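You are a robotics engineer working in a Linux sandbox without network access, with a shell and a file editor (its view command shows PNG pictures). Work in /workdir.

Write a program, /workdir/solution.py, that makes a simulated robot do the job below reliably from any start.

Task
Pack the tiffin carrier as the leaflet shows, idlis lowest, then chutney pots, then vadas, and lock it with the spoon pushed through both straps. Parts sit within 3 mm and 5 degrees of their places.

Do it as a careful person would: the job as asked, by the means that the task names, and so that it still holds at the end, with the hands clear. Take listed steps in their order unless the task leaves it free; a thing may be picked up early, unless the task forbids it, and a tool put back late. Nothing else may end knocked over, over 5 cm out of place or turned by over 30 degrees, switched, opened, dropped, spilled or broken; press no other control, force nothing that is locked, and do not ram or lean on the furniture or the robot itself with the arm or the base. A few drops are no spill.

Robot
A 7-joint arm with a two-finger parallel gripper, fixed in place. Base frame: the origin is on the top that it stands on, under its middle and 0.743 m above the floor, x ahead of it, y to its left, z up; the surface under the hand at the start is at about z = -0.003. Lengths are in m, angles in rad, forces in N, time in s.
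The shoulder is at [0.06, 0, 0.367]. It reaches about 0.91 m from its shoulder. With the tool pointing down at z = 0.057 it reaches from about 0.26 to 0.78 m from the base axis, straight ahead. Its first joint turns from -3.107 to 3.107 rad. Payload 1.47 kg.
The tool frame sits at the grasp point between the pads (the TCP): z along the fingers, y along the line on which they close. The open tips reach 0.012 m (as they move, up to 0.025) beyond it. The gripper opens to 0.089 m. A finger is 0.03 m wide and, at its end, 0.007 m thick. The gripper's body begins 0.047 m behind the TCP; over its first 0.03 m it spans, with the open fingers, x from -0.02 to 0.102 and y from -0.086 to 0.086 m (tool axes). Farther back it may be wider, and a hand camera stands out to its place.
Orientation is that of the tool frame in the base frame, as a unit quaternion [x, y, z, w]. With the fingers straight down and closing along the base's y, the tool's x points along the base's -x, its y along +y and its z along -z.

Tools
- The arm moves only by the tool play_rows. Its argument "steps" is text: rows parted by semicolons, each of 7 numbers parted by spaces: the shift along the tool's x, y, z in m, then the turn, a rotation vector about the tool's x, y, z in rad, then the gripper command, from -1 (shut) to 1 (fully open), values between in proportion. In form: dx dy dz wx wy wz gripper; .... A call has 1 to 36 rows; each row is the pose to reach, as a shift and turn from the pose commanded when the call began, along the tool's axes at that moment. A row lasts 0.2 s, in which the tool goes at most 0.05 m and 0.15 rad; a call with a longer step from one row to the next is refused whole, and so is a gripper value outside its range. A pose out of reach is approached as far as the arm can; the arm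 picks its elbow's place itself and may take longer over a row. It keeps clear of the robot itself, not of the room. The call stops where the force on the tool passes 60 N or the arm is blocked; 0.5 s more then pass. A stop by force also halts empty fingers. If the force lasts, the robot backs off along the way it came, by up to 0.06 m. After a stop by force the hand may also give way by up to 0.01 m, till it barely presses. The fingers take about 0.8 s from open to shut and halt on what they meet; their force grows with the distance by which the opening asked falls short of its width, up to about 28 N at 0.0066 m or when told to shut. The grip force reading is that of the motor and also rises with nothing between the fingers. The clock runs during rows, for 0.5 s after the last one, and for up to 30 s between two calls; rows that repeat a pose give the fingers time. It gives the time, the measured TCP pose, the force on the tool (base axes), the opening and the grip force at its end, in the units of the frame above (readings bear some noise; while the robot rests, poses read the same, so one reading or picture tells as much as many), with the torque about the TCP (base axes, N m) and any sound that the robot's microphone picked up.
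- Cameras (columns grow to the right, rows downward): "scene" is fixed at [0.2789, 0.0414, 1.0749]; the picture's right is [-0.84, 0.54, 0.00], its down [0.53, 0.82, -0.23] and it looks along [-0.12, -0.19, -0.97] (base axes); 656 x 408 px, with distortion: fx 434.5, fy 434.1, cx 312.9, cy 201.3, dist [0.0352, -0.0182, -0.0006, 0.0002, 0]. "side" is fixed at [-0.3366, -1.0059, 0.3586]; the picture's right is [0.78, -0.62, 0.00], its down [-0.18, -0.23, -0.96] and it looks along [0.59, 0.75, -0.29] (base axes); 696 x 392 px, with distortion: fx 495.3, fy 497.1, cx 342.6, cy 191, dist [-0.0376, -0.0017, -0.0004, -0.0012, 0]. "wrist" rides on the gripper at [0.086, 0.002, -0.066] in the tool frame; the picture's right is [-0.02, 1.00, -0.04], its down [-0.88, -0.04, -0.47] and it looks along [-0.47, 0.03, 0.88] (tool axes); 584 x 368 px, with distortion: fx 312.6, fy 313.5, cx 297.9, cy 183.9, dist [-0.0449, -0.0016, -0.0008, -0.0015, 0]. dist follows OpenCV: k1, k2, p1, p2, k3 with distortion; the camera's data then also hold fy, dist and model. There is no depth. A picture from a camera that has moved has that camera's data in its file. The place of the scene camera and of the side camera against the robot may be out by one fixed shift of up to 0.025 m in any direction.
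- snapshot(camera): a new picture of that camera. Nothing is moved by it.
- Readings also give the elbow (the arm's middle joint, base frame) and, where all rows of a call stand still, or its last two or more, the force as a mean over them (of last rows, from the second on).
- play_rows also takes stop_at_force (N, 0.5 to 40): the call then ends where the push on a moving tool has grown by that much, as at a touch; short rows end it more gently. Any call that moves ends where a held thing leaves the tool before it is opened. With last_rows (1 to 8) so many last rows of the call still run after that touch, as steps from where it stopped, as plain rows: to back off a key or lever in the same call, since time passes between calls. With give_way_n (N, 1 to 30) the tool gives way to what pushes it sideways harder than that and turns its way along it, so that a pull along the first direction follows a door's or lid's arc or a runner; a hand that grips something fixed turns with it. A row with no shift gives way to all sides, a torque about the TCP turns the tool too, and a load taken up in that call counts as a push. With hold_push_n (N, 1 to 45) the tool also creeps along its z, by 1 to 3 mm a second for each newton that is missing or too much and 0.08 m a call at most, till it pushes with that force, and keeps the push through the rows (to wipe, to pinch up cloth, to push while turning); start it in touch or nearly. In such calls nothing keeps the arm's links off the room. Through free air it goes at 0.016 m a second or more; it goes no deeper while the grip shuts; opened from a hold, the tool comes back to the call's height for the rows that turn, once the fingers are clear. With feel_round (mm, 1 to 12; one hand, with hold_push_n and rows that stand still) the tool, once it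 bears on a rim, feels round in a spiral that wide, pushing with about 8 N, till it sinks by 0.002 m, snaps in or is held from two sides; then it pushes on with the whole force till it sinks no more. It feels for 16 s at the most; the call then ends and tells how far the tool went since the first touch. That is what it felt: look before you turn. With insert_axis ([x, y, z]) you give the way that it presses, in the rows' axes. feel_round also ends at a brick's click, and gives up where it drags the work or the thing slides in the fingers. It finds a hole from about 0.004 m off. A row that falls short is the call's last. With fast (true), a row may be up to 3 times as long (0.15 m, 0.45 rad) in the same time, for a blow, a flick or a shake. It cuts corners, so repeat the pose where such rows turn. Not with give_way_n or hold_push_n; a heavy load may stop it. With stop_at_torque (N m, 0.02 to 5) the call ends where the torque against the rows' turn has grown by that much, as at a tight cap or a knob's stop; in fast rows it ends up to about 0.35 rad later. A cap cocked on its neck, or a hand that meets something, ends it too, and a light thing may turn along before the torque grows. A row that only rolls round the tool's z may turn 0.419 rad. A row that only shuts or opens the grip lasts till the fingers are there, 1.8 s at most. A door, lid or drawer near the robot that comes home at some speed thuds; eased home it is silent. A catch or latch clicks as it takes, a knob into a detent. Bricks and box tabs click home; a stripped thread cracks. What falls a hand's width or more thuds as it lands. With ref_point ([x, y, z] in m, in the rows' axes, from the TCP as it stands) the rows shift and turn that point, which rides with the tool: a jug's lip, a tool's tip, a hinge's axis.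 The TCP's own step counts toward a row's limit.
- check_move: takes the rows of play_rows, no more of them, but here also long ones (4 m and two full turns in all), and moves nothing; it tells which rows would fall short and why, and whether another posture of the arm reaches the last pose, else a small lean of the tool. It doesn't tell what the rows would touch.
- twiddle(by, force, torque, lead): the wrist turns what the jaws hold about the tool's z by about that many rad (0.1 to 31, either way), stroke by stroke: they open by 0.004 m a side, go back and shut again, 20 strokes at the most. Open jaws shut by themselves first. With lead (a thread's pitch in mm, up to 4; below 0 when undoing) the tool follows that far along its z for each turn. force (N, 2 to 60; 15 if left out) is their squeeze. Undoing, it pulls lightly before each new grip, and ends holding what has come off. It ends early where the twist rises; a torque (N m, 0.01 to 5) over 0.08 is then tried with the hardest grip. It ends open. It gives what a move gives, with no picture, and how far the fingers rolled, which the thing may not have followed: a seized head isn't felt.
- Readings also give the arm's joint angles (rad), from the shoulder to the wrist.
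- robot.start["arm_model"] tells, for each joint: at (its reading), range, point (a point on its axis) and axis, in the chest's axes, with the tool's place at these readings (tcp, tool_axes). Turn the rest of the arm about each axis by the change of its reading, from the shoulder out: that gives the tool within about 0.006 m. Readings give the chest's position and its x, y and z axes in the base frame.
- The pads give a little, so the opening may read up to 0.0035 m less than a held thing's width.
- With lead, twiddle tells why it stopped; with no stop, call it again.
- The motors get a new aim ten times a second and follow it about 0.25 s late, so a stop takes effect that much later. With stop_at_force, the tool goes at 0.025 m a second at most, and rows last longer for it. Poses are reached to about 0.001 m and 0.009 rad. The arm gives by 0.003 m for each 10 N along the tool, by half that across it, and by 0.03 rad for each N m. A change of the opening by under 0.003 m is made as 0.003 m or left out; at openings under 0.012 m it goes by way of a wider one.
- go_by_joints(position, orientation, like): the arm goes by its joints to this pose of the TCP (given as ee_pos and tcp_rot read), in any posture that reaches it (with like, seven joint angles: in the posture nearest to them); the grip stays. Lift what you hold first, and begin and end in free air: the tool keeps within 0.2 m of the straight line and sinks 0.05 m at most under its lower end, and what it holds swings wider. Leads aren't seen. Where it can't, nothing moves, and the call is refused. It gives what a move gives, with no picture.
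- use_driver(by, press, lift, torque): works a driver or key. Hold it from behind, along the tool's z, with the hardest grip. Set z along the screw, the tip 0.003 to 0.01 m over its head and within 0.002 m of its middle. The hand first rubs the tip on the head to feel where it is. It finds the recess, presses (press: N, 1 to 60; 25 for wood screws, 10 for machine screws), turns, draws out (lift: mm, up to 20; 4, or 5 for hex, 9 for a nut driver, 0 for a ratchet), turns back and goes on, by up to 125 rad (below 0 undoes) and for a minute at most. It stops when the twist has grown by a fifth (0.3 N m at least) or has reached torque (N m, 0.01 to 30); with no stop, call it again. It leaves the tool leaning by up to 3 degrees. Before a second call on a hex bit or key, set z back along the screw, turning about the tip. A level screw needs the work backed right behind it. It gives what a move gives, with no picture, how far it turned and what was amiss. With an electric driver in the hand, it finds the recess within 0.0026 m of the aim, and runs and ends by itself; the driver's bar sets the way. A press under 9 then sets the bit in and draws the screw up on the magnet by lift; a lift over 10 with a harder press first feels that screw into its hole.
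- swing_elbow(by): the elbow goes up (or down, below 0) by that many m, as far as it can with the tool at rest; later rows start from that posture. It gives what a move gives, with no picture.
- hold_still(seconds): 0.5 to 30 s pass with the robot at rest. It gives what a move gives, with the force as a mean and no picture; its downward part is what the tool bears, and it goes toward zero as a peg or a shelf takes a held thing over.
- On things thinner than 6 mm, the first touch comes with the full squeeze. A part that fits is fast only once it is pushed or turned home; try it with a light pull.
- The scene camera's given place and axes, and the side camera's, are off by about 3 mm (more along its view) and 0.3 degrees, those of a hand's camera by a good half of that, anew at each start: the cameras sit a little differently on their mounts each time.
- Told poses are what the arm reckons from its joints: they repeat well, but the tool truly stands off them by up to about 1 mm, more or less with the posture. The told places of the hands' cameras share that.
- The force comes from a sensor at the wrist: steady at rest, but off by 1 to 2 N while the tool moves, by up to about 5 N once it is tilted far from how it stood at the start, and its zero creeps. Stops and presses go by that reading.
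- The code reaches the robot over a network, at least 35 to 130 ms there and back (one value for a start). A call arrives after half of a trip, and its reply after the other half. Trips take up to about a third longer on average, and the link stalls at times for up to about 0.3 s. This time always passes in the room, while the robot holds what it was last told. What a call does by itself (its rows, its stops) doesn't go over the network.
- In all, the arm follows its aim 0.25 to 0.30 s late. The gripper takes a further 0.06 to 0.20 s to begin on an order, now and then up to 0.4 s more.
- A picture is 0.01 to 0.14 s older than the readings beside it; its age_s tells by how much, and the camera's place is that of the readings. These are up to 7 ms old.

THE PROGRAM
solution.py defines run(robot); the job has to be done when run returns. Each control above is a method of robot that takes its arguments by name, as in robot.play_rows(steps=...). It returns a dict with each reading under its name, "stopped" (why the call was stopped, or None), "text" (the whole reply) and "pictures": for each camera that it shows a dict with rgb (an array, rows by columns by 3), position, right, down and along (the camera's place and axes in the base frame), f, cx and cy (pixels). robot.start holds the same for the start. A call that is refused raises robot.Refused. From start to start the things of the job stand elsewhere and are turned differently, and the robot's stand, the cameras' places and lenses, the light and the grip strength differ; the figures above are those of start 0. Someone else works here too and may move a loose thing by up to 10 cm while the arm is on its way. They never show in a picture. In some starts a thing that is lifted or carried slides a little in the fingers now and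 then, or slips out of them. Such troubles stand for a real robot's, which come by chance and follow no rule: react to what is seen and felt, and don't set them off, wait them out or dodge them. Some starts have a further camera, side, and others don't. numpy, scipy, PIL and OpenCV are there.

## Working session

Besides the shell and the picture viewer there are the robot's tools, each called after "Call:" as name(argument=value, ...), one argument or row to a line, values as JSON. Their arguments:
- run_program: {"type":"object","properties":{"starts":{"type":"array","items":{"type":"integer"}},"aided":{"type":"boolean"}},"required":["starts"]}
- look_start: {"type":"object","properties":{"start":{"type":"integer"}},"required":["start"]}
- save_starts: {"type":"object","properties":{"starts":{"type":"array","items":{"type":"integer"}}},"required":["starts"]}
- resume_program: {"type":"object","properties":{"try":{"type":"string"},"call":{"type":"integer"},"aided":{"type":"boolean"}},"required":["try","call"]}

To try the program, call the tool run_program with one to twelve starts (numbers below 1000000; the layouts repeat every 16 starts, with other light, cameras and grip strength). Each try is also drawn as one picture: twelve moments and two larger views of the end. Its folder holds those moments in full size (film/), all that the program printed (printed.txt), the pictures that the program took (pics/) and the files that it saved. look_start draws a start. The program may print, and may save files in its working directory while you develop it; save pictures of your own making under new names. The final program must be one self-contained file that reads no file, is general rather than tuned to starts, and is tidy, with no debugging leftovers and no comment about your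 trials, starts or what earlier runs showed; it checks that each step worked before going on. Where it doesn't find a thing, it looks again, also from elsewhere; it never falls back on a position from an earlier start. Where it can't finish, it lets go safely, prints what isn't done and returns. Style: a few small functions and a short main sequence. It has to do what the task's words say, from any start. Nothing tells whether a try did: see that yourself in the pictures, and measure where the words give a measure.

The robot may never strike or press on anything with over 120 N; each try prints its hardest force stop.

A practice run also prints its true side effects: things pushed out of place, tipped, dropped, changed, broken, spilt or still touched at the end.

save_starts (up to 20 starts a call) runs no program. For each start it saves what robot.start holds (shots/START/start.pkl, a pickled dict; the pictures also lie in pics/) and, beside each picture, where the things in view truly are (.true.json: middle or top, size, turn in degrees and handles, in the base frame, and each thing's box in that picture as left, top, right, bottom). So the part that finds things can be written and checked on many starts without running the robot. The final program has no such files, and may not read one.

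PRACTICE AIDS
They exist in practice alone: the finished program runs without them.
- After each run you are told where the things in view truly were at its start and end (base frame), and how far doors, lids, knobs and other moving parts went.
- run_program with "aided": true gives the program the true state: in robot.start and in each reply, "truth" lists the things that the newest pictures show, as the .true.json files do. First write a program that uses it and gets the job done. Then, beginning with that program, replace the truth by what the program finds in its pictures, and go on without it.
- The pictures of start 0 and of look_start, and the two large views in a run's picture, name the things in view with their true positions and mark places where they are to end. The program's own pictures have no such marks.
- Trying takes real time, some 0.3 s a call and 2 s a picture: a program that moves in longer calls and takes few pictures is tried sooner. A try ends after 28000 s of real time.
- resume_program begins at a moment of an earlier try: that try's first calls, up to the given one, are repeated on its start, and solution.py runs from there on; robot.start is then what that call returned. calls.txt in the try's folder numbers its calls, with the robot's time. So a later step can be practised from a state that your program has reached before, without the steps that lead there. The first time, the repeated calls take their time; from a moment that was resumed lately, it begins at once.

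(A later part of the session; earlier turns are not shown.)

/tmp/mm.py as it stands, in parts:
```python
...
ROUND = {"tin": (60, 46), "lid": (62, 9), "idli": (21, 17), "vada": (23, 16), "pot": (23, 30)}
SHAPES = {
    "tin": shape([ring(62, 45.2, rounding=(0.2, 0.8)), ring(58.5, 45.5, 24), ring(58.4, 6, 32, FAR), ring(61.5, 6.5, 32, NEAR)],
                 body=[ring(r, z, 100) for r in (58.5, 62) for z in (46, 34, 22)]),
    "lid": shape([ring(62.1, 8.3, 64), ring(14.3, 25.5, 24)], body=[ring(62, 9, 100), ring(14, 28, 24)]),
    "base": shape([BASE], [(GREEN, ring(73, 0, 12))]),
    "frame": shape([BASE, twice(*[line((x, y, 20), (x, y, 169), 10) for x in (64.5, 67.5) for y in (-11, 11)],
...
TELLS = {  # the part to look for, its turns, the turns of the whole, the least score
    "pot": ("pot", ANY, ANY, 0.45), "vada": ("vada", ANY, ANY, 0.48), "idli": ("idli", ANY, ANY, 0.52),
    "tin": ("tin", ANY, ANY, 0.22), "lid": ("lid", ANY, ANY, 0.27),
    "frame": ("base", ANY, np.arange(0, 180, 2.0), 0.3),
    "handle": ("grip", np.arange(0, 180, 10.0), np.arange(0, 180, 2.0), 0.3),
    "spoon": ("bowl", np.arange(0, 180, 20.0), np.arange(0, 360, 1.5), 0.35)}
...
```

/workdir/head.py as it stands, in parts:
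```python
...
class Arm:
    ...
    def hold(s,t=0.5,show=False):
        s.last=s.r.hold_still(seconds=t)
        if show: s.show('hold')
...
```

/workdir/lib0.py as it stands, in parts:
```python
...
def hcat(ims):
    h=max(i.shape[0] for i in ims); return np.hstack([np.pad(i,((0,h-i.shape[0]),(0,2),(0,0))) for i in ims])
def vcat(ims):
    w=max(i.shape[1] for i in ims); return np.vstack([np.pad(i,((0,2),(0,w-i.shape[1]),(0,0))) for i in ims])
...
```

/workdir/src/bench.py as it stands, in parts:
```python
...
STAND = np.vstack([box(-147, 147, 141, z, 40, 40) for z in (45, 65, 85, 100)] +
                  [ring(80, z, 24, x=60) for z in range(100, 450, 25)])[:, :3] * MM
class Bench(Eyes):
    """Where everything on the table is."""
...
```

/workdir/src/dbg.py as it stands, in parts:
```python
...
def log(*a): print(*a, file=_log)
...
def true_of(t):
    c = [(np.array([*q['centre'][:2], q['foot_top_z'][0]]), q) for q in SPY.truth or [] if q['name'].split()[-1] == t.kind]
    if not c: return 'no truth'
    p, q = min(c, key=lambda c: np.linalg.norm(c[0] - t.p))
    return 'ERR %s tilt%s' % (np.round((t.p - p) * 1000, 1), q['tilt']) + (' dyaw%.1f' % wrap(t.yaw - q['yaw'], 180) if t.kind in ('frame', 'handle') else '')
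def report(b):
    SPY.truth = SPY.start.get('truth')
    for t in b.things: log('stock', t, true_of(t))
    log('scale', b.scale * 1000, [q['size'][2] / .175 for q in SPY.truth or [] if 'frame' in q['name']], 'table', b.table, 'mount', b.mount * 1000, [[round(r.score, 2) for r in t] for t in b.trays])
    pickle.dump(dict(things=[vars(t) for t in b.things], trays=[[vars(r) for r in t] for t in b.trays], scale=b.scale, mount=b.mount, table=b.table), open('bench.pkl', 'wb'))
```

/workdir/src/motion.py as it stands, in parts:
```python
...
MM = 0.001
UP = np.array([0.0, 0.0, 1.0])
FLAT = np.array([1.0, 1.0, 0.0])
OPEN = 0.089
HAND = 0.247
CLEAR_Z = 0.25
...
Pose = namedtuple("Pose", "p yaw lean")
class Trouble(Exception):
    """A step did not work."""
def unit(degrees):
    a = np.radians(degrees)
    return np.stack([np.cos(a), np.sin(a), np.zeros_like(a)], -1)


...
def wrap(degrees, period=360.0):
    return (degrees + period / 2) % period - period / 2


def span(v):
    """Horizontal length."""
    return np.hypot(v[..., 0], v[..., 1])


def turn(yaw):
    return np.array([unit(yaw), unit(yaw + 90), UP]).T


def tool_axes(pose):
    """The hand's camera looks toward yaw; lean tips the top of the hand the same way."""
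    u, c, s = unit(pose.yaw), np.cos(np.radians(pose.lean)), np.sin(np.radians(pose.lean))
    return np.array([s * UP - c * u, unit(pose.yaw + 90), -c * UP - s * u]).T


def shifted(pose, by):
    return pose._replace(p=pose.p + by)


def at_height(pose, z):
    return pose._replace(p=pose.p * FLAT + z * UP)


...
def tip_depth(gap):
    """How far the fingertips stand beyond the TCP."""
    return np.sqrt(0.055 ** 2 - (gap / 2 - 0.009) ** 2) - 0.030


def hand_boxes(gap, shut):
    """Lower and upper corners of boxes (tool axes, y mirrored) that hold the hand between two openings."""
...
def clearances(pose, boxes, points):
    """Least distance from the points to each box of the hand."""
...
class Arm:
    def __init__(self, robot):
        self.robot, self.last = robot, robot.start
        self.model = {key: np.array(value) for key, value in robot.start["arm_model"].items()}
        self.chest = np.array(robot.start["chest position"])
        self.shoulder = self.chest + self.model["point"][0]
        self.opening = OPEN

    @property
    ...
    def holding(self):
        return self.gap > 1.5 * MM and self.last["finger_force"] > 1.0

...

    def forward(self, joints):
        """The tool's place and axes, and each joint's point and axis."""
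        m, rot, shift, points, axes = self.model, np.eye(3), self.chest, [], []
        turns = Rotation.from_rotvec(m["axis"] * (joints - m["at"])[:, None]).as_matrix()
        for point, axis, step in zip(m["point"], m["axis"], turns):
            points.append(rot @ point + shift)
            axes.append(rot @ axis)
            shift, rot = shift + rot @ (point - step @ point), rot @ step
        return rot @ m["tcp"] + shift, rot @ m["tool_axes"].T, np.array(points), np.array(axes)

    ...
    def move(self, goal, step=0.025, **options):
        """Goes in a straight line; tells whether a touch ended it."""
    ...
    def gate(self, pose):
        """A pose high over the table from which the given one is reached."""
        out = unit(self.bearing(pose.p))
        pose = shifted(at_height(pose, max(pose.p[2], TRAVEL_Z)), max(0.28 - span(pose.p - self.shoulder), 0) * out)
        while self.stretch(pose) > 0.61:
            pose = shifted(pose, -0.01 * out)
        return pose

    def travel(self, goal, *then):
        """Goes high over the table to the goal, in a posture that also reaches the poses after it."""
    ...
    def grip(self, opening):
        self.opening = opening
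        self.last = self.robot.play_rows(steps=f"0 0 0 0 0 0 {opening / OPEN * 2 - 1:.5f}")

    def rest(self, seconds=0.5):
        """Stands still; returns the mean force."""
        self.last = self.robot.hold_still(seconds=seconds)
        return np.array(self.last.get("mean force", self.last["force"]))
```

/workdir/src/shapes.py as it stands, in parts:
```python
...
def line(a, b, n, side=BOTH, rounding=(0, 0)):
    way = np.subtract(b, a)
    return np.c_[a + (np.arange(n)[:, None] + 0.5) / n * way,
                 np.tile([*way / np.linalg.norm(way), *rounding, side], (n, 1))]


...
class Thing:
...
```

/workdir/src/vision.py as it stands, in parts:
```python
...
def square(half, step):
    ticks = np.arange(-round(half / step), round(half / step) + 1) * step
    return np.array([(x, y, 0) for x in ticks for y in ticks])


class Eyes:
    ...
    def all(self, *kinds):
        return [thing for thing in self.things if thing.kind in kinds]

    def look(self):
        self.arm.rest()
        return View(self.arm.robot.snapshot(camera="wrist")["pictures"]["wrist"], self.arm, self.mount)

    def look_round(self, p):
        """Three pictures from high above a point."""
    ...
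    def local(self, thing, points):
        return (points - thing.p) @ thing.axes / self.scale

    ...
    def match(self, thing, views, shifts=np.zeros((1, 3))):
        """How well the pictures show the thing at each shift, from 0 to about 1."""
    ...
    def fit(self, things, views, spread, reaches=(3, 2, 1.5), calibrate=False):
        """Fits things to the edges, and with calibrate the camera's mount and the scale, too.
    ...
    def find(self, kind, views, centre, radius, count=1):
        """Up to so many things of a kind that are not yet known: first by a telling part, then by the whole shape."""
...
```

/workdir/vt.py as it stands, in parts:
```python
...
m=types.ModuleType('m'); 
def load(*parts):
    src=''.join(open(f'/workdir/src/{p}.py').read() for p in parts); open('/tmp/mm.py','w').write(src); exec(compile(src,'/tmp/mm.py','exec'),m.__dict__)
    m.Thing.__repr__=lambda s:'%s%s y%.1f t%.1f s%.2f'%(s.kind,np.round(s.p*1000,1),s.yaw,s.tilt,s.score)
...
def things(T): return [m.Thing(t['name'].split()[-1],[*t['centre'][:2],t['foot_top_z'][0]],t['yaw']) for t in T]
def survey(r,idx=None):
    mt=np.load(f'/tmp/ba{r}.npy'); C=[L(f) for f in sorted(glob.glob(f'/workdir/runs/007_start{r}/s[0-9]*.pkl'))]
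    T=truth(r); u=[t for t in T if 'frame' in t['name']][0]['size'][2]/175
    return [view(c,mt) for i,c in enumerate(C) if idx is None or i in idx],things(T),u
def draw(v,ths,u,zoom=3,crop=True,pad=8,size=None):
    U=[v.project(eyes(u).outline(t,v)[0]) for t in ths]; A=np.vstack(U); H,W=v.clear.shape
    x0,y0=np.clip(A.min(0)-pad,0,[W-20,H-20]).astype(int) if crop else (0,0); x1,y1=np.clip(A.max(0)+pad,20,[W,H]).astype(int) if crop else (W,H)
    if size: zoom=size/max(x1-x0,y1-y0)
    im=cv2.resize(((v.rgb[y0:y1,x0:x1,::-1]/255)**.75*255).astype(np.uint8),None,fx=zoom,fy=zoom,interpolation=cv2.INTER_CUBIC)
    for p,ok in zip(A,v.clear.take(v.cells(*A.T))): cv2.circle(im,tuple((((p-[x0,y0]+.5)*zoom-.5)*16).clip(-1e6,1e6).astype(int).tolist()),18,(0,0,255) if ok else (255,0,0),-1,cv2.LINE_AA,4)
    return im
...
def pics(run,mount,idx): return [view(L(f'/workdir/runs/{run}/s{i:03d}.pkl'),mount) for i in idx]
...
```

```bash
cd /workdir; python3 - <<'E'
s=open('src/motion.py').read()
s=s.replace('''    def forward(self''','''    def strain(self, pose):
        """How awkward a pose is for the arm: 0 if easy, 10 or more if hardly within reach."""
        radius = span(pose.p - HAND * tool_axes(pose)[:, 2] - self.shoulder)
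        free_twist = 80 if span(pose.p - self.shoulder) < 0.23 else 150
        stretch, twist = max(self.stretch(pose), self.stretch(shifted(pose, 0.1 * UP))), abs(self.twist(pose))
        excess = [(0.22 - radius) * 60, (0.2 - radius) * 600, (stretch - 0.625) * 1000,
                  (twist - free_twist) / 30, (twist - 150) / 3, twist / 900]
        return np.maximum(excess, 0).sum()

    def forward(self''')
s=s.replace('self.opening = OPEN\n','self.opening, self.keep_off = OPEN, 0.28\n').replace('max(0.28 - span(pose.p - self.shoulder), 0) * out)','max(self.keep_off - span(pose.p - self.shoulder), 0) * out)')
open('src/motion.py','w').write(s)
E
cat >> src/bench.py <<'E'

    def obstacles(self, near, skip):
        """Points on all that the hand could touch near a place."""
        others = [thing for thing in self.things if thing is not skip]
        points = [STAND] + [self.place(thing, SHAPES[thing.kind].body) for thing in others]
        for rims in self.trays:
            along = np.vstack([self.place(rim, line((x, -250, 13), (x, 250, 13), 100)[:, :3]) for rim in rims for x in (0, -6)])
            points.append(along[np.all([self.local(rim, along)[:, 0] < 1 for rim in rims], 0)])
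        points = np.vstack(points)
        return points[span(points - near) < 0.07 + 3 * np.maximum(points[:, 2] - near[2], 0) + 0.06 * (skip.kind == "tin")]

    def track(self, thing, views, radius=0.006, spread=(3, 1.5, 0, 2), least=0.6):
        """Follows a thing that should be about where it was; tells whether it is."""
        p, axes = thing.p, thing.axes
        shifts = square(radius, MM)
        thing.p = p + shifts[np.argmax(self.match(thing, views[-1:], shifts) - 8 * span(shifts))]
        self.fit([thing], views, spread)
        thing.score = self.match(thing, views[-1:])[0]
        found = thing.score > least * TELLS[thing.kind][3]
        log('track' if found else 'LOST', thing, 'by', np.round((thing.p - p) / MM, 1), true_of(thing))  #DBG
        if not found:
            thing.p, thing.axes = p, axes
        return found

    def track_carrier(self, views):
        """Follows the frame with all that is in it."""
        frame = self.frame
        p, axes = frame.p, frame.axes
        found = self.track(frame, views, spread=(3, 1, 0, 1), least=0.4)
        self.carry_along(p, axes)
        for tin in [thing for thing in self.packed if thing.kind in ("tin", "lid")][-1:]:
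            self.track(tin, views, 0.002, (2, 1, 0, 0), 0.4)
        return found

    def carry_along(self, p, axes):
        for thing in self.packed:
            thing.p = self.frame.p + self.frame.axes @ ((thing.p - p) @ axes)
            thing.axes = self.frame.axes @ axes.T @ thing.axes

    def target(self, kind, place):
        """Where a thing's foot is to end."""
        tins = [thing for thing in self.packed if thing.kind == "tin"]
        play = (tins[-1].p - self.frame.p) * FLAT if tins and kind in ROUND else 0
        return self.place(self.frame, place) + 0.7 * play

    def find_again(self, thing, spots):
        """Looks round above each spot till the thing is found."""
        self.things.remove(thing)
        levels = [self.table + 2 * MM] + [tin.p[2] + 6 * self.scale for tin in self.packed if tin.kind == "tin"][-1:]
        try:
            for spot in spots:
                views = self.look_round(spot)
                found = [t for z in levels for t in self.find(thing.kind, views, spot * FLAT + z * UP, 0.22)]
                log('find_again', found)  #DBG
                if found:
                    vars(thing).update(vars(max(found, key=lambda t: t.score)))
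                    return
        finally:
            self.things.append(thing)
        raise Trouble(f"the {thing.kind} is not to be found")
E
cat > src/task.py <<'E'


Grasp = namedtuple("Grasp", "ahead side height lean width turns")
Plan = namedtuple("Plan", "cost grasp pick_turn gap put_turn drop")
SOFT, FOOD = ("idli", "vada"), ("idli", "vada", "pot")
LAYERS = (("idli", 33, (45, 135, 225, 315)), ("pot", 31, (30, 150, 270)), ("vada", 31, (30, 150, 270)))
STRAP_TOP, LOCKED, DRAWN = 175, np.array([103, 0, 148]), 165


def steps():
    """What goes where in the frame, in the leaflet's order."""
    for level, (food, radius, angles) in enumerate(LAYERS):
        yield "tin", (4 + 40 * level) * UP
        for angle in angles:
            yield food, radius * unit(angle) + (10 + 40 * level) * UP
    yield from (("lid", 124 * UP), ("handle", 152 * UP), ("spoon", LOCKED))


def grasps(kind, scale):
    """Ways to hold a thing: the fingertips' place from its foot, the lean, its width, the hand's turns against it."""
    turns = np.arange(0, 360, 5.0 if kind in FOOD else 10.0)
    for lean in (-14, -6, 0, 6, 12, 20) if kind in FOOD else (-15, 0, 12, 22, 33):
        slope = np.sin(np.radians(lean)) * MM
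        if kind == "tin":
            yield from (Grasp(-13 * slope, side * scale, 46 * scale - 0.025, lean, 3 * scale, turns) for side in (60, -60))
        elif kind == "lid":
            yield Grasp(-6 * slope, 0, 13 * scale + 14 * abs(slope), lean, 32 * scale, turns)
        elif kind == "handle":
            yield Grasp(-14 * slope, 0, 42 * scale - 0.014, lean, 14 * scale, (0, 180))
        elif kind == "spoon":
            yield from (Grasp(-6 * slope, 0, 8 * scale + 6 * abs(slope), lean, 34 * scale, (end,)) for end in (0, 180))
        else:
            width, height = {"idli": (42, 5), "pot": (46, 14), "vada": (47, 4)}[kind]
            yield from (Grasp(ahead * MM, 0, height * scale + 6 * abs(slope), lean, width * scale, turns) for ahead in (-6, 0, 6))


def grasp_pose(p, grasp, yaw):
    pose = Pose(p + grasp.ahead * unit(yaw) + grasp.side * unit(yaw + 90) + grasp.height * UP, yaw, grasp.lean)
    return shifted(pose, -tip_depth(grasp.width) * tool_axes(pose)[:, 2])


class Packer:
    def __init__(self, robot):
        self.arm = Arm(robot)
        self.bench = Bench(self.arm)
        self.hold = None

    def best_turn(self, places, yaw, grasp, gap, points):
        """The cost of the turn that leaves the hand most room at all these places, and that turn."""
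        boxes, costs = hand_boxes(gap, grasp.width), []
        wanted = np.repeat([3 * MM, 6 * MM], [5, 11])
        for poses in ([grasp_pose(p, grasp, yaw + by) for p in places] for by in grasp.turns):
            costs.append(max(10 * max(1 - (clearances(pose, boxes, points) / wanted).min(), 0) ** 2
                             + self.arm.strain(pose) for pose in poses))
        return min(costs), grasp.turns[np.argmin(costs)]

    def plan(self, thing, place):
        bench, plans = self.bench, []
        way = [bench.target(thing.kind, place + back * unit(0)) for back in ((0, 80, DRAWN) if thing.kind == "spoon" else (0,))]
        here, there = bench.obstacles(thing.p, thing), np.vstack([bench.obstacles(p, thing) for p in way])
        for grasp in grasps(thing.kind, bench.scale):
            picks = [(self.best_turn([thing.p], thing.yaw, grasp, grasp.width + spare, here), spare) for spare in (0.014, 0.007)]
            (pick_cost, pick_turn), spare = min(picks, key=lambda pick: pick[0][0] - 300 * pick[1])
            for drop in (0, 0.006, 0.01, 0.014) if thing.kind in SOFT else (0,):
                put_cost, put_turn = self.best_turn(np.array(way) + drop * UP, bench.frame.yaw, grasp, grasp.width + 0.005, there)
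                cost = pick_cost + put_cost + 300 * (0.014 - spare) + 500 * drop + abs(grasp.lean) / 10
                plans.append(Plan(cost, grasp, thing.yaw + pick_turn, grasp.width + spare, put_turn, drop))
                if put_cost < 2:
                    break
        return min(plans, key=lambda plan: plan.cost)

    def choose_side(self):
        """Decides from which side the spoon will go in; the frame's x axis then points there."""
        frame, costs = self.bench.frame, {}
        for yaw in (frame.yaw, frame.yaw + 180):
            frame.axes = turn(yaw)
            costs[yaw] = self.plan(self.bench.all("spoon")[0], LOCKED).cost
        frame.axes = turn(min(costs, key=costs.get))
        log('sides', costs)  #DBG

    def squeeze_gently(self, width):
        """Shuts the fingers just far enough to hold soft food."""
        arm, opening = self.arm, width - 1.2 * MM
        for _ in range(5):
            arm.grip(opening)
            arm.rest()
            if arm.last["finger_force"] > 2.2:
                return
            tighter = min(1.4 * MM, (3.7 - arm.last["finger_force"]) / 2700)
            arm.grip(opening + 4 * MM)
            opening -= tighter

    def pick(self, thing, plan):
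        arm, bench, views = self.arm, self.bench, []
        against = plan.pick_turn - thing.yaw
        pose = grasp_pose(thing.p, plan.grasp, plan.pick_turn)
        arm.travel(shifted(pose, 0.1 * UP), pose)
        for height, step in ((0.03, 0.005), (0, 0.003)):
            views.append(bench.look())
            if not bench.track(thing, views, 0.008, (3, 1.5, 0, 0 if thing.kind in ROUND else 2)):
                raise Trouble(f"the {thing.kind} is not where it was")
            pose = grasp_pose(thing.p, plan.grasp, thing.yaw + against)
            if height:
                arm.grip(plan.gap)
            arm.move(at_height(pose, arm.p[2]))
            if arm.move(shifted(pose, height * UP), step, stop_at_force=5):
                raise Trouble(f"something is in the way of the {thing.kind}")
        views.append(bench.look())
        if not bench.track(thing, views, 0.003, (3, 1.5, 0, 0 if thing.kind in ROUND else 2), 0.4):
            raise Trouble(f"the {thing.kind} is not between the fingers")
        if thing.kind in SOFT:
            self.squeeze_gently(plan.grasp.width)
        else:
            arm.grip(0.0)
        self.hold = (thing.p - arm.p) @ arm.axes, arm.axes.T @ thing.axes
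        arm.move(shifted(pose, 0.05 * UP), 0.01)
        self.check_hold(thing, bench.look())

    def carried(self, thing):
        thing.p, thing.axes = self.arm.p + self.arm.axes @ self.hold[0], self.arm.axes @ self.hold[1]

    def check_hold(self, thing, view):
        """Measures how the thing sits in the fingers."""
        arm = self.arm
        self.carried(thing)
        if not arm.holding():
            raise Trouble(f"the {thing.kind} slipped out of the fingers")
        self.bench.track(thing, [view], 0.005, (3, 2, 0 if thing.kind in FOOD else 2, 0 if thing.kind in ROUND else 2), 0.4)
        self.hold = (thing.p - arm.p) @ arm.axes, arm.axes.T @ thing.axes

    def aim(self, thing, place):
        """The pose of the hand that brings the held thing to its place."""
        pose = self.arm.pose
        spin = 0 if thing.kind in ROUND else wrap(self.bench.frame.yaw - thing.yaw, 180)
        return Pose(self.bench.target(thing.kind, place) + turn(spin) @ (pose.p - thing.p), pose.yaw + spin, pose.lean)

    def put(self, thing, place, plan):
        arm, bench, views = self.arm, self.bench, []
        goal = grasp_pose(bench.target(thing.kind, place), plan.grasp, bench.frame.yaw + plan.put_turn)
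        over = (STRAP_TOP - place[2]) * bench.scale
        arm.travel(shifted(goal, (over + 0.03) * UP), goal)
        for height in (over + 0.005 if thing.kind == "handle" else plan.drop + 0.012, None):
            views.append(bench.look())
            self.check_hold(thing, views[-1])
            if not bench.track_carrier(views) and height:
                raise Trouble("the frame is not where it was")
            goal = self.aim(thing, place)
            arm.move(at_height(goal, arm.p[2]))
            if height and arm.move(shifted(goal, height * UP), 0.01, stop_at_force=5):
                raise Trouble(f"the {thing.kind} does not go in")
        if thing.kind in FOOD:
            arm.move(shifted(goal, (plan.drop + 0.5 * MM) * UP), 0.002, stop_at_force=4)
        else:
            arm.move(shifted(goal, -0.005 * UP), 0.001, stop_at_force=3)
            log('seat', (arm.p[2] - goal.p[2]) / MM)  #DBG
            if arm.p[2] > goal.p[2] + 0.003:
                raise Trouble(f"the {thing.kind} does not seat")
        self.let_go(thing, 0.005 if thing.kind in FOOD else 0.012)

    def let_go(self, thing, spare):
        self.carried(thing)
        self.hold = None
        self.arm.grip(self.arm.gap + spare)
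        self.arm.rest()
        self.arm.move(shifted(self.arm.pose, 0.03 * UP), 0.01)
        self.rise()

    def rise(self):
        self.arm.move(at_height(self.arm.pose, max(CLEAR_Z, self.arm.p[2] + 0.03)))
        self.arm.grip(OPEN)

    def in_place(self, thing, place):
        bench, view = self.bench, self.bench.look()
        thing.p[2], thing.axes = bench.target(thing.kind, place)[2], turn(thing.yaw)
        bench.track_carrier([view])
        found = bench.track(thing, [view], 0.008, (3, 1, 0, 0 if thing.kind in ROUND else 2))
        off = thing.p - bench.target(thing.kind, place)
        result(bench, thing, place, off)  #DBG
        return found and np.linalg.norm(off) < 2.5 * MM

    def pack(self, kind, place):
        bench = self.bench
        loose = [thing for thing in bench.all(kind) if thing not in bench.packed]
        plan, thing = min(((self.plan(thing, place), thing) for thing in loose), key=lambda pair: pair[0].cost)
        log('PLAN', thing, 'c%.1f' % plan.cost, np.array(plan.grasp[:5]), np.array(plan[2:]))  #DBG
        self.pick(thing, plan)
        self.put(thing, place, plan)
        self.in_place(thing, place)
        bench.packed.append(thing)


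def run(robot):
    packer = Packer(robot)
    packer.bench.survey()
    report(packer.bench)  #DBG
    packer.choose_side()
    for kind, place in list(steps())[:-1]:
        packer.pack(kind, place)
E
cat >> src/dbg.py <<'E'
def result(b, t, place, off):
    T = SPY.truth or []; f = [q for q in T if 'frame' in q['name']]; s = ''
    if f and t.kind != 'spoon':
        f = f[0]; yaw = b.frame.yaw + wrap(f['yaw'] - b.frame.yaw, 180); goal = np.array([*f['centre'][:2], f['foot_top_z'][0]]) + turn(yaw) @ place * f['size'][2] / 175
        c = [(np.array([*q['centre'][:2], q['foot_top_z'][0]]) - goal, q['tilt']) for q in T if q['name'].split()[-1] == t.kind]
        if c: d, tilt = min(c, key=lambda c: np.linalg.norm(c[0])); s = 'TRUE %s %.1f tilt%s' % (np.round(d * 1000, 1), np.linalg.norm(d) * 1000, tilt)
    log('RESULT', t.kind, 'seen', np.round(off * 1000, 1), '%.1f' % (np.linalg.norm(off) * 1000), s)
E
./mk task.py dbg.py; cat > t7.py <<'E'
from vt import *
load('motion','shapes','vision','bench','task')
for run in sys.argv[1:]:
    b=bench(run); p=m.Packer(b.arm.robot); p.bench=b; m.log=print; p.choose_side()
    for kind,place in m.steps():
        t0=time.time(); loose=[t for t in b.all(kind) if t not in b.packed]
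        plan,t=min(((p.plan(t,place),t) for t in loose),key=lambda q:q[0].cost)
        print('%s c%.1f l%d a%.0f g%.0f d%.0f'%(kind,plan.cost,plan.grasp.lean,plan.grasp.ahead*1000,(plan.gap-plan.grasp.width)*1000,plan.drop*1000),'%.0fs'%(time.time()-t0),end=' | ')
        t.p=b.target(kind,place); t.axes=b.frame.axes; b.packed.append(t)
    print()
E
python3 t7.py 016_start2 016_start13
```

```text
sides {np.float64(103.47500518880452): np.float64(9.420497045547704), np.float64(283.4750051888045): np.float64(6.224431558702572)}
tin c0.0 l0 a-0 g14 d0 1s | idli c0.7 l6 a6 g14 d0 6s | idli c4.6 l0 a6 g14 d0 6s | idli c9.4 l-14 a0 g14 d14 4s | idli c18.8 l20 a0 g14 d14 2s | tin c0.0 l0 a-0 g14 d0 1s | pot c0.6 l6 a6 g14 d0 3s | pot c0.7 l6 a6 g14 d0 2s | pot c0.1 l0 a-6 g14 d0 1s | tin c0.1 l0 a-0 g14 d0 0s | vada c0.6 l6 a6 g14 d0 7s | vada c0.7 l6 a6 g14 d0 4s | vada c0.8 l0 a-6 g14 d0 3s | lid c1.1 l0 a-0 g14 d0 0s | handle c0.1 l0 a-0 g14 d0 0s | spoon c6.2 l0 a-0 g14 d0 0s | 
sides {np.float64(94.85212380035205): np.float64(6.585909779625381), np.float64(274.85212380035205): np.float64(6.566598133329583)}
tin c0.0 l0 a-0 g14 d0 1s | idli c1.3 l12 a6 g14 d0 7s | idli c8.2 l12 a0 g14 d6 7s | idli c13.7 l-14 a-6 g14 d14 5s | idli c14.3 l12 a0 g14 d10 2s | tin c0.1 l0 a-0 g14 d0 1s | pot c0.7 l6 a6 g14 d0 3s | pot c0.9 l6 a6 g14 d0 2s | pot c15.4 l12 a-6 g14 d0 1s | tin c0.1 l0 a-0 g14 d0 0s | vada c0.7 l6 a6 g14 d0 6s | vada c1.5 l6 a6 g14 d0 5s | vada c3.5 l-6 a0 g14 d0 3s | lid c0.1 l0 a-0 g14 d0 0s | handle c0.1 l0 a-0 g14 d0 0s | spoon c6.6 l33 a-3 g14 d0 0s | 
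```

```bash
cd /workdir; python3 - <<'E'
s=open('src/task.py').read()
a=s.index('    def best_turn'); b=s.index('    def choose_side')
s=s[:a]+'''    def best_turn(self, places, yaw, grasp, spare, points, room):
        """The cost of the turn that leaves the hand most room at all these places, and that turn."""
        boxes, costs = hand_boxes(grasp.width + spare, grasp.width), []
        wanted = np.repeat([room, 6 * MM], [5, 11])
        for poses in ([grasp_pose(p, grasp, yaw + by) for p in places] for by in grasp.turns):
            costs.append(max(10 * max(1 - (clearances(pose, boxes, points) / wanted).min(), 0) ** 2
                             + self.arm.strain(pose) for pose in poses))
        return min(costs), grasp.turns[np.argmin(costs)]

    def plan(self, things, place):
        """Which of these like things to take, and how, to bring it to the place."""
        bench, kind, puts = self.bench, things[0].kind, []
        way = np.array([bench.target(kind, place + back * unit(0)) for back in ((0, 80, DRAWN) if kind == "spoon" else (0,))])
        points = np.vstack([bench.obstacles(p, things[0]) for p in way])
        for grasp in grasps(kind, bench.scale):
            for drop in (0, 0.006, 0.01, 0.014) if kind in SOFT else (0,):
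                cost, put_turn = self.best_turn(way + drop * UP, bench.frame.yaw, grasp, 0.004, points, 2 * MM)
                puts.append((cost + 400 * drop + abs(grasp.lean) / 10, grasp, put_turn, drop))
                if cost < 2:
                    break
        best = Plan(np.inf, *[None] * 6)
        for thing in things:
            points = bench.obstacles(thing.p, thing)
            for (put_cost, grasp, put_turn, drop), spare in itertools.product(sorted(puts, key=lambda p: p[0]), (0.014, 0.007)):
                if put_cost + 300 * (0.014 - spare) < best.cost:
                    cost, pick_turn = self.best_turn([thing.p], thing.yaw, grasp, spare, points, 3 * MM)
                    plan = Plan(cost + put_cost + 300 * (0.014 - spare), thing, grasp, pick_turn, spare, put_turn, drop)
                    best = min(best, plan, key=lambda p: p.cost)
        return best

'''+s[b:]
s=s.replace('"cost grasp pick_turn gap put_turn drop"','"cost thing grasp pick_turn spare put_turn drop"').replace('self.plan(self.bench.all("spoon")[0], LOCKED)','self.plan(self.bench.all("spoon"), LOCKED)')
s=s.replace('''        against = plan.pick_turn - thing.yaw
        pose = grasp_pose(thing.p, plan.grasp, plan.pick_turn)''','''        pose = grasp_pose(thing.p, plan.grasp, thing.yaw + plan.pick_turn)''').replace('thing.yaw + against','thing.yaw + plan.pick_turn').replace('arm.grip(plan.gap)','arm.grip(plan.grasp.width + plan.spare)')
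s=s.replace('''        plan, thing = min(((self.plan(thing, place), thing) for thing in loose), key=lambda pair: pair[0].cost)
''','''        plan = self.plan(loose, place)
        thing = plan.thing
''').replace('np.array(plan[2:])','np.array(plan[3:])')
open('src/task.py','w').write(s)
s=open('t7.py').read()
s=s.replace("plan,t=min(((p.plan(t,place),t) for t in loose),key=lambda q:q[0].cost)","plan=p.plan(loose,place); t=plan.thing").replace("(plan.gap-plan.grasp.width)","plan.spare").replace("m.log=print","m.log=lambda a,c:print(run,np.array(list(c.values())))")
open('t7.py','w').write(s)
E
./mk task.py dbg.py; python3 t7.py 016_start2
```

```text
016_start2 [9.42 6.22]
tin c0.0 l0 a-0 g14 d0 0s | idli c0.6 l6 a6 g14 d0 1s | idli c2.7 l0 a6 g14 d0 1s | idli c7.2 l-14 a0 g14 d14 2s | idli c17.4 l20 a0 g14 d14 2s | tin c0.0 l0 a-0 g14 d0 0s | pot c0.1 l0 a6 g14 d0 0s | pot c0.3 l0 a6 g14 d0 0s | pot c0.1 l0 a-6 g14 d0 0s | tin c0.1 l0 a-0 g14 d0 0s | vada c0.6 l6 a6 g14 d0 2s | vada c0.7 l6 a6 g14 d0 1s | vada c0.1 l0 a-6 g14 d0 2s | lid c1.1 l0 a-0 g14 d0 0s | handle c0.1 l0 a-0 g14 d0 0s | spoon c6.2 l0 a-0 g14 d0 0s | 
```

Call:
run_program(
  starts=[0,3,4],
  aided=true,
)

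```text
start 0: the program ran to its end; ended at 383 s after 286 calls; force stops 0; side effects: tiffin tin2 is still touched; picture: runs/017_start0/film.png
truly, at the start (base frame, m): tiffin frame middle [0.207, -0.243, 0.09], turned 92.0 degrees; tiffin tin middle [0.211, -0.036, 0.025], turned 81.0 degrees; tiffin tin middle [0.359, -0.068, 0.025], turned 123.0 degrees; tiffin tin middle [0.236, 0.112, 0.025], turned 77.0 degrees; tiffin lid middle [0.391, 0.086, 0.016], turned -177.0 degrees; idli middle [0.349, -0.362, 0.007], turned 166.0 degrees; idli middle [0.176, -0.411, 0.012], turned -160.0 degrees; idli middle [0.126, -0.527, 0.012], turned -76.0 degrees; idli middle [0.274, -0.607, 0.012], turned -150.0 degrees; chutney pot middle [0.299, -0.531, 0.017], turned -64.0 degrees; chutney pot middle [0.236, -0.675, 0.017], turned -174.0 degrees; chutney pot middle [0.17, -0.63, 0.017], turned -138.0 degrees; vada middle [0.242, -0.453, 0.012], turned 174.0 degrees; vada middle [0.215, -0.548, 0.012], turned 16.0 degrees; vada middle [0.104, -0.608, 0.012], turned 32.0 degrees; tiffin handle middle [0.084, -0.494, 0.027], turned 67.0 degrees
truly, at the end (base frame, m): tiffin frame middle [0.207, -0.243, 0.09], turned 92.0 degrees; tiffin tin middle [0.211, -0.036, 0.025], turned 81.0 degrees; tiffin tin middle [0.208, -0.242, 0.026], turned 75.0 degrees; tiffin tin middle [0.29, 0.125, 0.304], turned 77.0 degrees; tiffin lid middle [0.391, 0.086, 0.016], turned -177.0 degrees; idli middle [0.234, -0.267, 0.018], turned 168.0 degrees; idli middle [0.183, -0.268, 0.018], turned 172.0 degrees; idli middle [0.182, -0.219, 0.018], turned -35.0 degrees; idli middle [0.233, -0.217, 0.018], turned -48.0 degrees; chutney pot middle [0.299, -0.531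, 0.017], turned -64.0 degrees; chutney pot middle [0.236, -0.675, 0.017], turned -174.0 degrees; chutney pot middle [0.17, -0.63, 0.017], turned -138.0 degrees; vada middle [0.242, -0.453, 0.012], turned 174.0 degrees; vada middle [0.215, -0.548, 0.012], turned 16.0 degrees; vada middle [0.104, -0.608, 0.012], turned 32.0 degrees; tiffin handle middle [0.084, -0.494, 0.027], turned 67.0 degrees
Traceback (most recent call last):
  File "solution.py", line 996, in run
    try: _run(SPY)
         ~~~~^^^^^
  File "solution.py", line 964, in run
    packer.pack(kind, place)
    ~~~~~~~~~~~^^^^^^^^^^^^^
  File "solution.py", line 953, in pack
    self.put(thing, place, plan)
    ~~~~~~~~^^^^^^^^^^^^^^^^^^^^
  File "solution.py", line 906, in put
    arm.travel(shifted(goal, (over + 0.03) * UP), goal)
    ~~~~~~~~~~^^^^^^^^^^^^^^^^^^^^^^^^^^^^^^^^^^^^^^^^^
  File "solution.py", line 236, in travel
    raise Trouble("out of reach")
<run_path>.Trouble: out of reach

start 3: the program ran to its end; ended at 526 s after 377 calls; force stops 0; side effects: tiffin pot0 is still touched; picture: runs/017_start3/film.png
truly, at the start (base frame, m): tiffin frame middle [0.252, 0.01, 0.089], turned -177.0 degrees; tiffin tin middle [0.202, 0.277, 0.023], turned -176.0 degrees; tiffin tin middle [0.343, 0.218, 0.023], turned -96.0 degrees; tiffin tin middle [0.399, 0.353, 0.023], turned 114.0 degrees; tiffin lid middle [0.259, 0.411, 0.014], turned 38.0 degrees; idli middle [0.413, -0.008, 0.005], turned 9.0 degrees; idli middle [0.234, -0.149, 0.01], turned 138.0 degrees; idli middle [0.363, -0.292, 0.01], turned 51.0 degrees; idli middle [0.215, -0.262, 0.01], turned -126.0 degrees; chutney pot middle [0.313, -0.175, 0.015], turned 50.0 degrees; chutney pot middle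 [0.359, -0.356, 0.015], turned 65.0 degrees; chutney pot middle [0.208, -0.326, 0.015], turned 43.0 degrees; vada middle [0.373, -0.197, 0.01], turned 177.0 degrees; vada middle [0.284, -0.266, 0.01], turned 169.0 degrees; vada middle [0.275, -0.329, 0.01], turned 3.0 degrees; tiffin handle middle [0.0, -0.292, 0.021], turned -104.0 degrees
truly, at the end (base frame, m): tiffin frame middle [0.255, 0.01, 0.089], turned -176.0 degrees; tiffin tin middle [0.202, 0.277, 0.023], turned -176.0 degrees; tiffin tin middle [0.254, 0.01, 0.067], turned -102.0 degrees; tiffin tin middle [0.254, 0.011, 0.024], turned 96.0 degrees; tiffin lid middle [0.259, 0.411, 0.014], turned 38.0 degrees; idli middle [0.23, -0.016, 0.016], turned -153.0 degrees; idli middle [0.281, -0.015, 0.016], turned -148.0 degrees; idli middle [0.227, 0.034, 0.016], turned -115.0 degrees; idli middle [0.277, 0.035, 0.016], turned -38.0 degrees; chutney pot middle [0.222, 0.026, 0.085], turned 59.0 degrees; chutney pot middle [0.275, 0.027, 0.065], turned 136.0 degrees; chutney pot middle [0.208, -0.326, 0.015], turned 43.0 degrees; vada middle [0.373, -0.197, 0.01], turned 177.0 degrees; vada middle [0.284, -0.266, 0.01], turned 169.0 degrees; vada middle [0.275, -0.329, 0.01], turned 3.0 degrees; tiffin handle middle [0.0, -0.292, 0.021], turned -104.0 degrees
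Traceback (most recent call last):
  File "solution.py", line 996, in run
    try: _run(SPY)
         ~~~~^^^^^
  File "solution.py", line 964, in run
    packer.pack(kind, place)
    ~~~~~~~~~~~^^^^^^^^^^^^^
  File "solution.py", line 953, in pack
    self.put(thing, place, plan)
    ~~~~~~~~^^^^^^^^^^^^^^^^^^^^
  File "solution.py", line 915, in put
    raise Trouble(f"the {thing.kind} does not go in")
<run_path>.Trouble: the pot does not go in

start 4: the program ran to its end; ended at 927 s after 654 calls; force stops 0; side effects: tiffin handle is still touched; picture: runs/017_start4/film.png
truly, at the start (base frame, m): tiffin frame middle [0.365, -0.23, 0.079], turned 37.0 degrees; tiffin tin middle [0.359, 0.023, 0.019], turned 73.0 degrees; tiffin tin middle [0.222, 0.004, 0.019], turned 7.0 degrees; tiffin tin middle [0.341, 0.155, 0.019], turned -83.0 degrees; tiffin lid middle [0.204, 0.136, 0.01], turned 125.0 degrees; idli middle [0.463, -0.586, 0.006], turned -28.0 degrees; idli middle [0.379, -0.392, 0.006], turned -90.0 degrees; idli middle [0.477, -0.504, 0.006], turned -144.0 degrees; idli middle [0.329, -0.471, 0.006], turned 117.0 degrees; chutney pot middle [0.39, -0.563, 0.011], turned 156.0 degrees; chutney pot middle [0.466, -0.43, 0.011], turned -61.0 degrees; chutney pot middle [0.399, -0.472, 0.011], turned -91.0 degrees; vada middle [0.431, -0.373, 0.006], turned -12.0 degrees; vada middle [0.329, -0.588, 0.006], turned -151.0 degrees; vada middle [0.321, -0.412, 0.006], turned -30.0 degrees; tiffin handle middle [0.272, -0.5, 0.02], turned -83.0 degrees
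truly, at the end (base frame, m): tiffin frame middle [0.365, -0.23, 0.079], turned 37.0 degrees; tiffin tin middle [0.366, -0.23, 0.058], turned 60.0 degrees; tiffin tin middle [0.367, -0.231, 0.098], turned 64.0 degrees; tiffin tin middle [0.365, -0.23, 0.019], turned -116.0 degrees; tiffin lid middle [0.368, -0.231, 0.13], turned 51.0 degrees; idli middle [0.362, -0.263, 0.012], turned -62.0 degrees; idli middle [0.332, -0.225, 0.012], turned 23.0 degrees; idli middle [0.369, -0.199, 0.012], turned -38.0 degrees; idli middle [0.398, -0.236, 0.012], turned -170.0 degrees; chutney pot middle [0.354, -0.257, 0.056], turned 97.0 degrees; chutney pot middle [0.347, -0.204, 0.056], turned -70.0 degrees; chutney pot middle [0.396, -0.227, 0.056], turned -20.0 degrees; vada middle [0.35, -0.207, 0.091], turned 9.0 degrees; vada middle [0.354, -0.261, 0.091], turned 145.0 degrees; vada middle [0.401, -0.227, 0.091], turned 42.0 degrees; tiffin handle middle [0.34, -0.246, 0.189], turned 35.0 degrees
Traceback (most recent call last):
  File "solution.py", line 996, in run
    try: _run(SPY)
         ~~~~^^^^^
  File "solution.py", line 964, in run
    packer.pack(kind, place)
    ~~~~~~~~~~~^^^^^^^^^^^^^
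  File "solution.py", line 953, in pack
    self.put(thing, place, plan)
    ~~~~~~~~^^^^^^^^^^^^^^^^^^^^
  File "solution.py", line 922, in put
    raise Trouble(f"the {thing.kind} does not seat")
<run_path>.Trouble: the handle does not seat
```

```bash
cd /workdir; W=130 ./lg 017_start4 | grep -v "^stock" | sed -E 's/\[ /[/g' | awk 'NR<36 || /RESULT|LOST|PLAN|seat/ || NR>215'
```

```text
 #5 REFUSED go_by_joints it found no way there; nothing moved
 #29 REFUSED go_by_joints it found no way there; nothing moved
scale 0.9932159946055827 [0.9885714285714285] table -0.006957997221061879 mount [0.3614 1.055 -1.7473 -1.1079 0.8223 -3.3475] [[n
sides {np.float64(36.868675904292346): np.float64(157.34962062538142), np.float64(216.86867590429233): np.float64(4.00155809364885
PLAN tin[340.1 155. -3. ] y0.0 t0.0 s0.39 c0.0 [-0. -0.0596 0.0207 0. 0.003 ] [220. 0.014 330. 0. ]
track tin[341.2 155. -1.9] y0.0 t0.0 s0.33 by [1. 0. 1.] ERR [0.2 0. 2.1] tilt0
track tin[340.6 155.5 -1.6] y0.0 t0.0 s0.38 by [-0.6 0.5 0.3] ERR [-0.4 0.5 2.4] tilt0
track tin[340.8 155.3 -1.8] y0.0 t0.0 s0.29 by [0.2 -0.1 -0.1] ERR [-0.2 0.3 2.2] tilt0
track tin[340.9 156.1 48.4] y0.5 t0.9 s0.32 by [-0.3 0.3 -0.4] ERR [-0.1 -0.9 2.4] tilt0
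track tin[365.9 -228.2 195.9] y-33.1 t0.4 s0.27 by [0.5 -0.2 -0. ] ERR [-0.1 -0.2 1.9] tilt0
track frame[364.8 -229.9 -7.4] y-143.1 t0.0 s0.41 by [-0. -0.2 -0.1] ERR [-0.2 0.1 0.6] tilt0 dyaw-0.1
track tin[365.2 -230.1 9.7] y-33.2 t0.6 s0.20 by [0.1 0.5 0.1] ERR [0.2 -0.1 2.7] tilt0
track frame[364.4 -230.2 -7.3] y-143.1 t0.0 s0.22 by [-0.4 -0.3 0.1] ERR [-0.6 -0.2 0.7] tilt0 dyaw-0.1
 #67 play 18 stop_at=3 t110 [357.2 -171.4 43.1] y-173.5 l0.0 r-0.2 F [0.1, -0.1, 0.4] g5.1/26.7 q [-0.5 0.4 0. 2.7 0. 0.1 -0.7] s
seat 1.5313401921331071
track frame[364.8 -229.7 -7.2] y-143.3 t0.0 s0.40 by [0.4 0.5 0.1] ERR [-0.2 0.3 0.8] tilt0 dyaw-0.3
track tin[363.6 -229.3 -2.4] y-33.2 t0.0 s0.34 by [-1.2 0.4 0.9] ERR [-0.4 0.7 1.6] tilt0
RESULT tin seen [-1.2 0.4 0.8] 1.5 TRUE [-1. 0. 0.] 1.0 tilt0
PLAN idli[463.6 -585.5 -2.3] y0.0 t0.0 s0.79 c1.3 [0.006 0. 0.0062 12. 0.0417] [110. 0.014 220. 0. ]
track idli[463.4 -585.8 -1.2] y0.0 t0.0 s0.74 by [-0.2 -0.4 1.1] ERR [0.4 0.2 2.8] tilt0
track idli[463.4 -586.4 -0.8] y0.0 t0.0 s0.76 by [-0. -0.6 0.4] ERR [0.4 -0.4 3.2] tilt0
track idli[463.3 -586.5 -1.1] y0.0 t0.0 s0.68 by [-0. -0. -0.3] ERR [0.3 -0.5 2.9] tilt0
track idli[463. -587. 48.7] y0.5 t0.4 s0.66 by [0.6 0.3 0.2] ERR [0. 0. 2.7] tilt0
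track idli[358.4 -261.2 196.6] y-33.2 t0.5 s0.57 by [0.1 0.1 -0.2] ERR [-0.6 0.8 2.6] tilt0
track frame[364.7 -229.4 -7.2] y-143.4 t0.0 s0.25 by [-0.1 0.3 -0.1] ERR [-0.3 0.6 0.8] tilt0 dyaw-0.4
track tin[363.4 -230.4 -2.1] y-33.3 t0.0 s0.41 by [-0.1 -1.4 0.3] ERR [-0.6 -0.4 1.9] tilt0
track idli[358.4 -261.5 13.9] y-33.2 t0.3 s0.43 by [0.2 0.2 -0.7] ERR [-0.6 0.5 1.9] tilt0
track frame[364.6 -229.3 -7.6] y-143.1 t0.0 s0.24 by [-0.1 0.1 -0.4] ERR [-0.4 0.7 0.4] tilt0 dyaw-0.1
track tin[363.2 -230.1 -2.4] y-33.1 t0.0 s0.28 by [-0.1 0.1 0.1] ERR [-0.8 -0.1 1.6] tilt0
 #118 play 6 stop_at=4 t181 [362.5 -252.3 34. ] y76.7 l12.0 r-0.0 F [0.1, -0.1, 0.4] g37.6/7.3 q [-0.5 0.5 -0.2 2.5 -0.8 0.1 1.9]
track frame[364.5 -229.2 -7.9] y-142.9 t0.0 s0.28 by [-0.1 0.1 -0.3] ERR [-0.5 0.8 0.1] tilt0 dyaw0.1
track tin[363.6 -230.3 -1.8] y-32.9 t0.0 s0.41 by [0.5 -0.2 0.9] ERR [-0.4 -0.3 2.2] tilt0
track idli[360.3 -262.7 2.4] y-33.2 t0.0 s0.44 by [0.3 -0.1 0. ] ERR [0.3 0.3 0.4] tilt0
RESULT idli seen [0.9 -0.3 0.4] 1.0 TRUE [-0.5 -0.7 0.1] 0.8 tilt0
PLAN idli[329.9 -470.3 -2. ] y-0.0 t0.0 s0.80 c6.6 [0.006 0. 0.0056 6. 0.0417] [110. 0.014 325. 0.014]
RESULT idli seen [-0.8 -1.5 0. ] 1.7 TRUE [-1.3 -1.5 0.1] 2.0 tilt0
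PLAN idli[477.1 -503.1 -2.1] y0.0 t0.0 s0.80 c8.3 [0. 0. 0.007 20. 0.0417] [170. 0.014 60. 0. ]
RESULT idli seen [-0.1 -2. 0.1] 2.0 TRUE [-1.5 -1.3 0.1] 2.0 tilt0
PLAN idli[378.9 -391.3 -1.9] y-0.0 t0.0 s0.83 c9.4 [0. 0. 0.0064 -14. 0.0417] [65. 0.014 320. 0.014]
RESULT idli seen [-2.6 0.3 -0. ] 2.6 TRUE [-1.7 0.5 0.1] 1.8 tilt0
PLAN tin[358.6 22.7 -2.5] y0.0 t0.0 s0.41 c0.0 [-0. -0.0596 0.0207 0. 0.003 ] [200. 0.014 330. 0. ]
seat 0.2984066626504911
RESULT tin seen [-0.9 0. 1.1] 1.4 TRUE [0. 0. -0.5] 0.5 tilt0
PLAN pot[390.5 -562.2 -3.8] y-0.0 t0.0 s0.78 c0.7 [0.006 0. 0.0145 6. 0.0457] [120. 0.014 205. 0. ]
RESULT pot seen [0.7 1.6 -0.2] 1.7 TRUE [-0. 1.2 -0.4] 1.3 tilt0
PLAN pot[399. -471.6 -2.9] y-0.0 t0.0 s0.81 c0.7 [0.006 0. 0.0145 6. 0.0457] [125. 0.014 340. 0. ]
RESULT pot seen [-1.9 0.2 -0.5] 2.0 TRUE [-1.4 0.3 -0.4] 1.5 tilt0
PLAN pot[466.2 -429.6 -3.5] y-0.0 t0.0 s0.79 c0.3 [0. 0. 0.0139 0. 0.0457] [135. 0.014 270. 0. ]
RESULT pot seen [-0.9 1.4 0.1] 1.6 TRUE [-0.6 2.5 -0.4] 2.6 tilt0
PLAN tin[221.6 3.5 -2.6] y0.0 t0.0 s0.45 c0.2 [-0. -0.0596 0.0207 0. 0.003 ] [110. 0.014 310. 0. ]
seat 1.009119615553014
RESULT tin seen [1. -0.5 0.5] 1.2 TRUE [2. 1. -0.] 2.2 tilt0
PLAN vada[330.5 -588.2 -3.3] y-0.0 t0.0 s0.62 c0.2 [0.006 0. 0.004 0. 0.0467] [115. 0.014 195. 0. ]
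RESULT vada seen [-0.1 -0.7 -0.3] 0.8 TRUE [-0. -0.8 0. ] 0.8 tilt0
PLAN vada[321.4 -411.7 -2.9] y-0.0 t0.0 s0.67 c0.7 [0.006 0. 0.0046 6. 0.0467] [120. 0.014 335. 0. ]
RESULT vada seen [2.7 -0.1 -0.2] 2.7 TRUE [4.6 0.3 0. ] 4.6 tilt0
PLAN vada[431.5 -372.2 -2.5] y-0.0 t0.0 s0.71 c2.4 [-0.006 0. 0.004 0. 0.0467] [105. 0.014 270. 0. ]
RESULT vada seen [0.9 -0.6 -0.2] 1.2 TRUE [2.4 -0.5 0. ] 2.5 tilt0
PLAN lid[202.8 135.9 -2.8] y0.0 t0.0 s0.43 c1.5 [0.0016 0. 0.0165 -15. 0.0318] [220. 0.014 290. 0. ]
track frame[364.5 -229.4 -8. ] y-143.1 t0.0 s0.28 by [0. 0.1 0. ] ERR [-0.5 0.6 -0. ] tilt0 dyaw-0.1
track tin[367.3 -229.5 77.3] y55.9 t0.0 s0.30 by [0.2 -0.1 -0.1] ERR [0.3 -0.5 2.3] tilt0
track lid[366.5 -230. 127. ] y-73.4 t0.1 s0.40 by [0.3 -0.3 -0.2] ERR [-1.5 1. 1. ] tilt0
track frame[364.7 -229.8 -7.7] y-143.2 t0.0 s0.29 by [0.1 -0.4 0.3] ERR [-0.3 0.2 0.3] tilt0 dyaw-0.2
track tin[367.3 -229.7 76.8] y55.8 t0.0 s0.26 by [-0.1 0.2 -0.8] ERR [0.3 -0.7 1.8] tilt0
 #613 play 17 stop_at=3 t878 [371.3 -232.9 157.9] y146.7 l-15.0 r-0.1 F [-0.9, 0.0, 0.1] g31.7/28.0 q [-0.6 0.2 -0. 2.3 -0. 0.9 -
seat 2.3756530680628383
track frame[364.7 -229.8 -7.8] y-143.3 t0.0 s0.32 by [0.1 0. -0. ] ERR [-0.3 0.2 0.2] tilt0 dyaw-0.3
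track tin[366.5 -230. 76.9] y55.7 t0.0 s0.11 by [-0.9 -0.3 0.1] ERR [-0.5 1. 1.9] tilt0
track lid[366.5 -230. 114.9] y-73.4 t0.0 s0.47 by [-0.1 0.1 -0.5] ERR [-1.5 1. -0.1] tilt1
RESULT lid seen [0.5 -0.1 -0.5] 0.7 TRUE [3. -1. 0.4] 3.2 tilt1
PLAN handle[272.5 -499.2 -1.8] y97.1 t0.0 s0.54 c0.1 [-0. 0. 0.0277 0. 0.0139] [0. 0.014 0. 0. ]
track handle[274.7 -499.3 -2.5] y98.3 t0.0 s0.26 by [2.2 -0.1 -0.7] ERR [4.7 -30.3 1.5] tilt0 dyaw0.3
track handle[274.7 -499.6 -3.2] y98.4 t0.0 s0.27 by [0. -0.3 -0.8] ERR [4.7 -30.6 0.8] tilt0 dyaw0.4
track handle[274.9 -501.1 -3.4] y98.3 t0.0 s0.24 by [0.1 -1.5 -0.1] ERR [4.9 -32.1 0.6] tilt0 dyaw0.3
track handle[273.6 -498.1 43.3] y98.6 t0.7 s0.17 by [-0.3 1.6 0.1] ERR [4.6 -29.1 1.3] tilt1 dyaw0.6
track handle[363.9 -231.9 194.8] y-142.5 t1.2 s0.17 by [-0. -0.2 -0. ] ERR [23.9 18.1 1.8] tilt1 dyaw0.5
track frame[364.9 -229.5 -7.2] y-143.7 t0.0 s0.21 by [0.2 0.3 0.6] ERR [-0.1 0.5 0.8] tilt0 dyaw-0.7
track lid[368.2 -230.8 115.9] y-73.8 t0.0 s0.27 by [1.6 -1.1 0.4] ERR [0.2 0.2 0.9] tilt1
track handle[365.2 -230.6 172.4] y-143.5 t1.5 s0.20 by [-0.3 -0.5 0.2] ERR [24.2 16.4 1.4] tilt1 dyaw1.5
track frame[364.6 -229.8 -6.6] y-143.7 t0.0 s0.22 by [-0.3 -0.2 0.6] ERR [-0.4 0.2 1.4] tilt0 dyaw-0.7
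track lid[368.2 -230.8 116.3] y-73.8 t0.0 s0.30 by [0.3 0.2 -0.2] ERR [0.2 0.2 1.3] tilt1
 #651 play 33 stop_at=3 t927 [365.4 -227.7 219.5] y-144.5 l-0.3 r0.1 F [0.4, -0.6, 0.4] g13.6/28.2 q [-0.6 -0.1 0. 2.5 -0. 0.7 -1
seat 20.99497422368629
Traceback (most recent call last):
<run_path>.Trouble: the handle does not seat
cpu 44.75620372
```

```bash
cd /workdir; cat >> vt.py <<'E'
import re
def tracks(run):
    "list of (snap index, Thing, step index)"
    out=[]; k=None; step=-1
    for l in open(f'/workdir/runs/{run}/log.txt'):
        if ' snap ' in l: k=int(l.split()[-1][1:])
        if l.startswith('PLAN'): step+=1
        g=re.match(r'(track|LOST) (\w+)\[([^]]*)\] y(\S+)',l)
        if g: out.append((k,m.Thing(g[2],np.array(g[3].split(),float)/1000,float(g[4])),step))
    return out
E
cat > t8.py <<'E'
from vt import *
run=sys.argv[1]; b=bench(run); b.things=[]; ims=[]
for step in map(int,sys.argv[2].split(',')):
    T=[t for t in tracks(run) if t[2]==step]; kind=T[0][1].kind; seen={}
    for k,t,_ in T:
        if t.kind==kind and k not in seen: seen[k]=t
    row=[draw(pics(run,b.mount,[k])[0],[t],b,size=320,pad=10) for k,t in seen.items()]; ims.append(hcat([row[i] for i in (0,1,2,3,5,6) if i<len(row)]))
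cv2.imwrite('/tmp/a.png',vcat(ims))
E
python3 t8.py 017_start4 0,1,6,11,13
```

```text
(no output)
```

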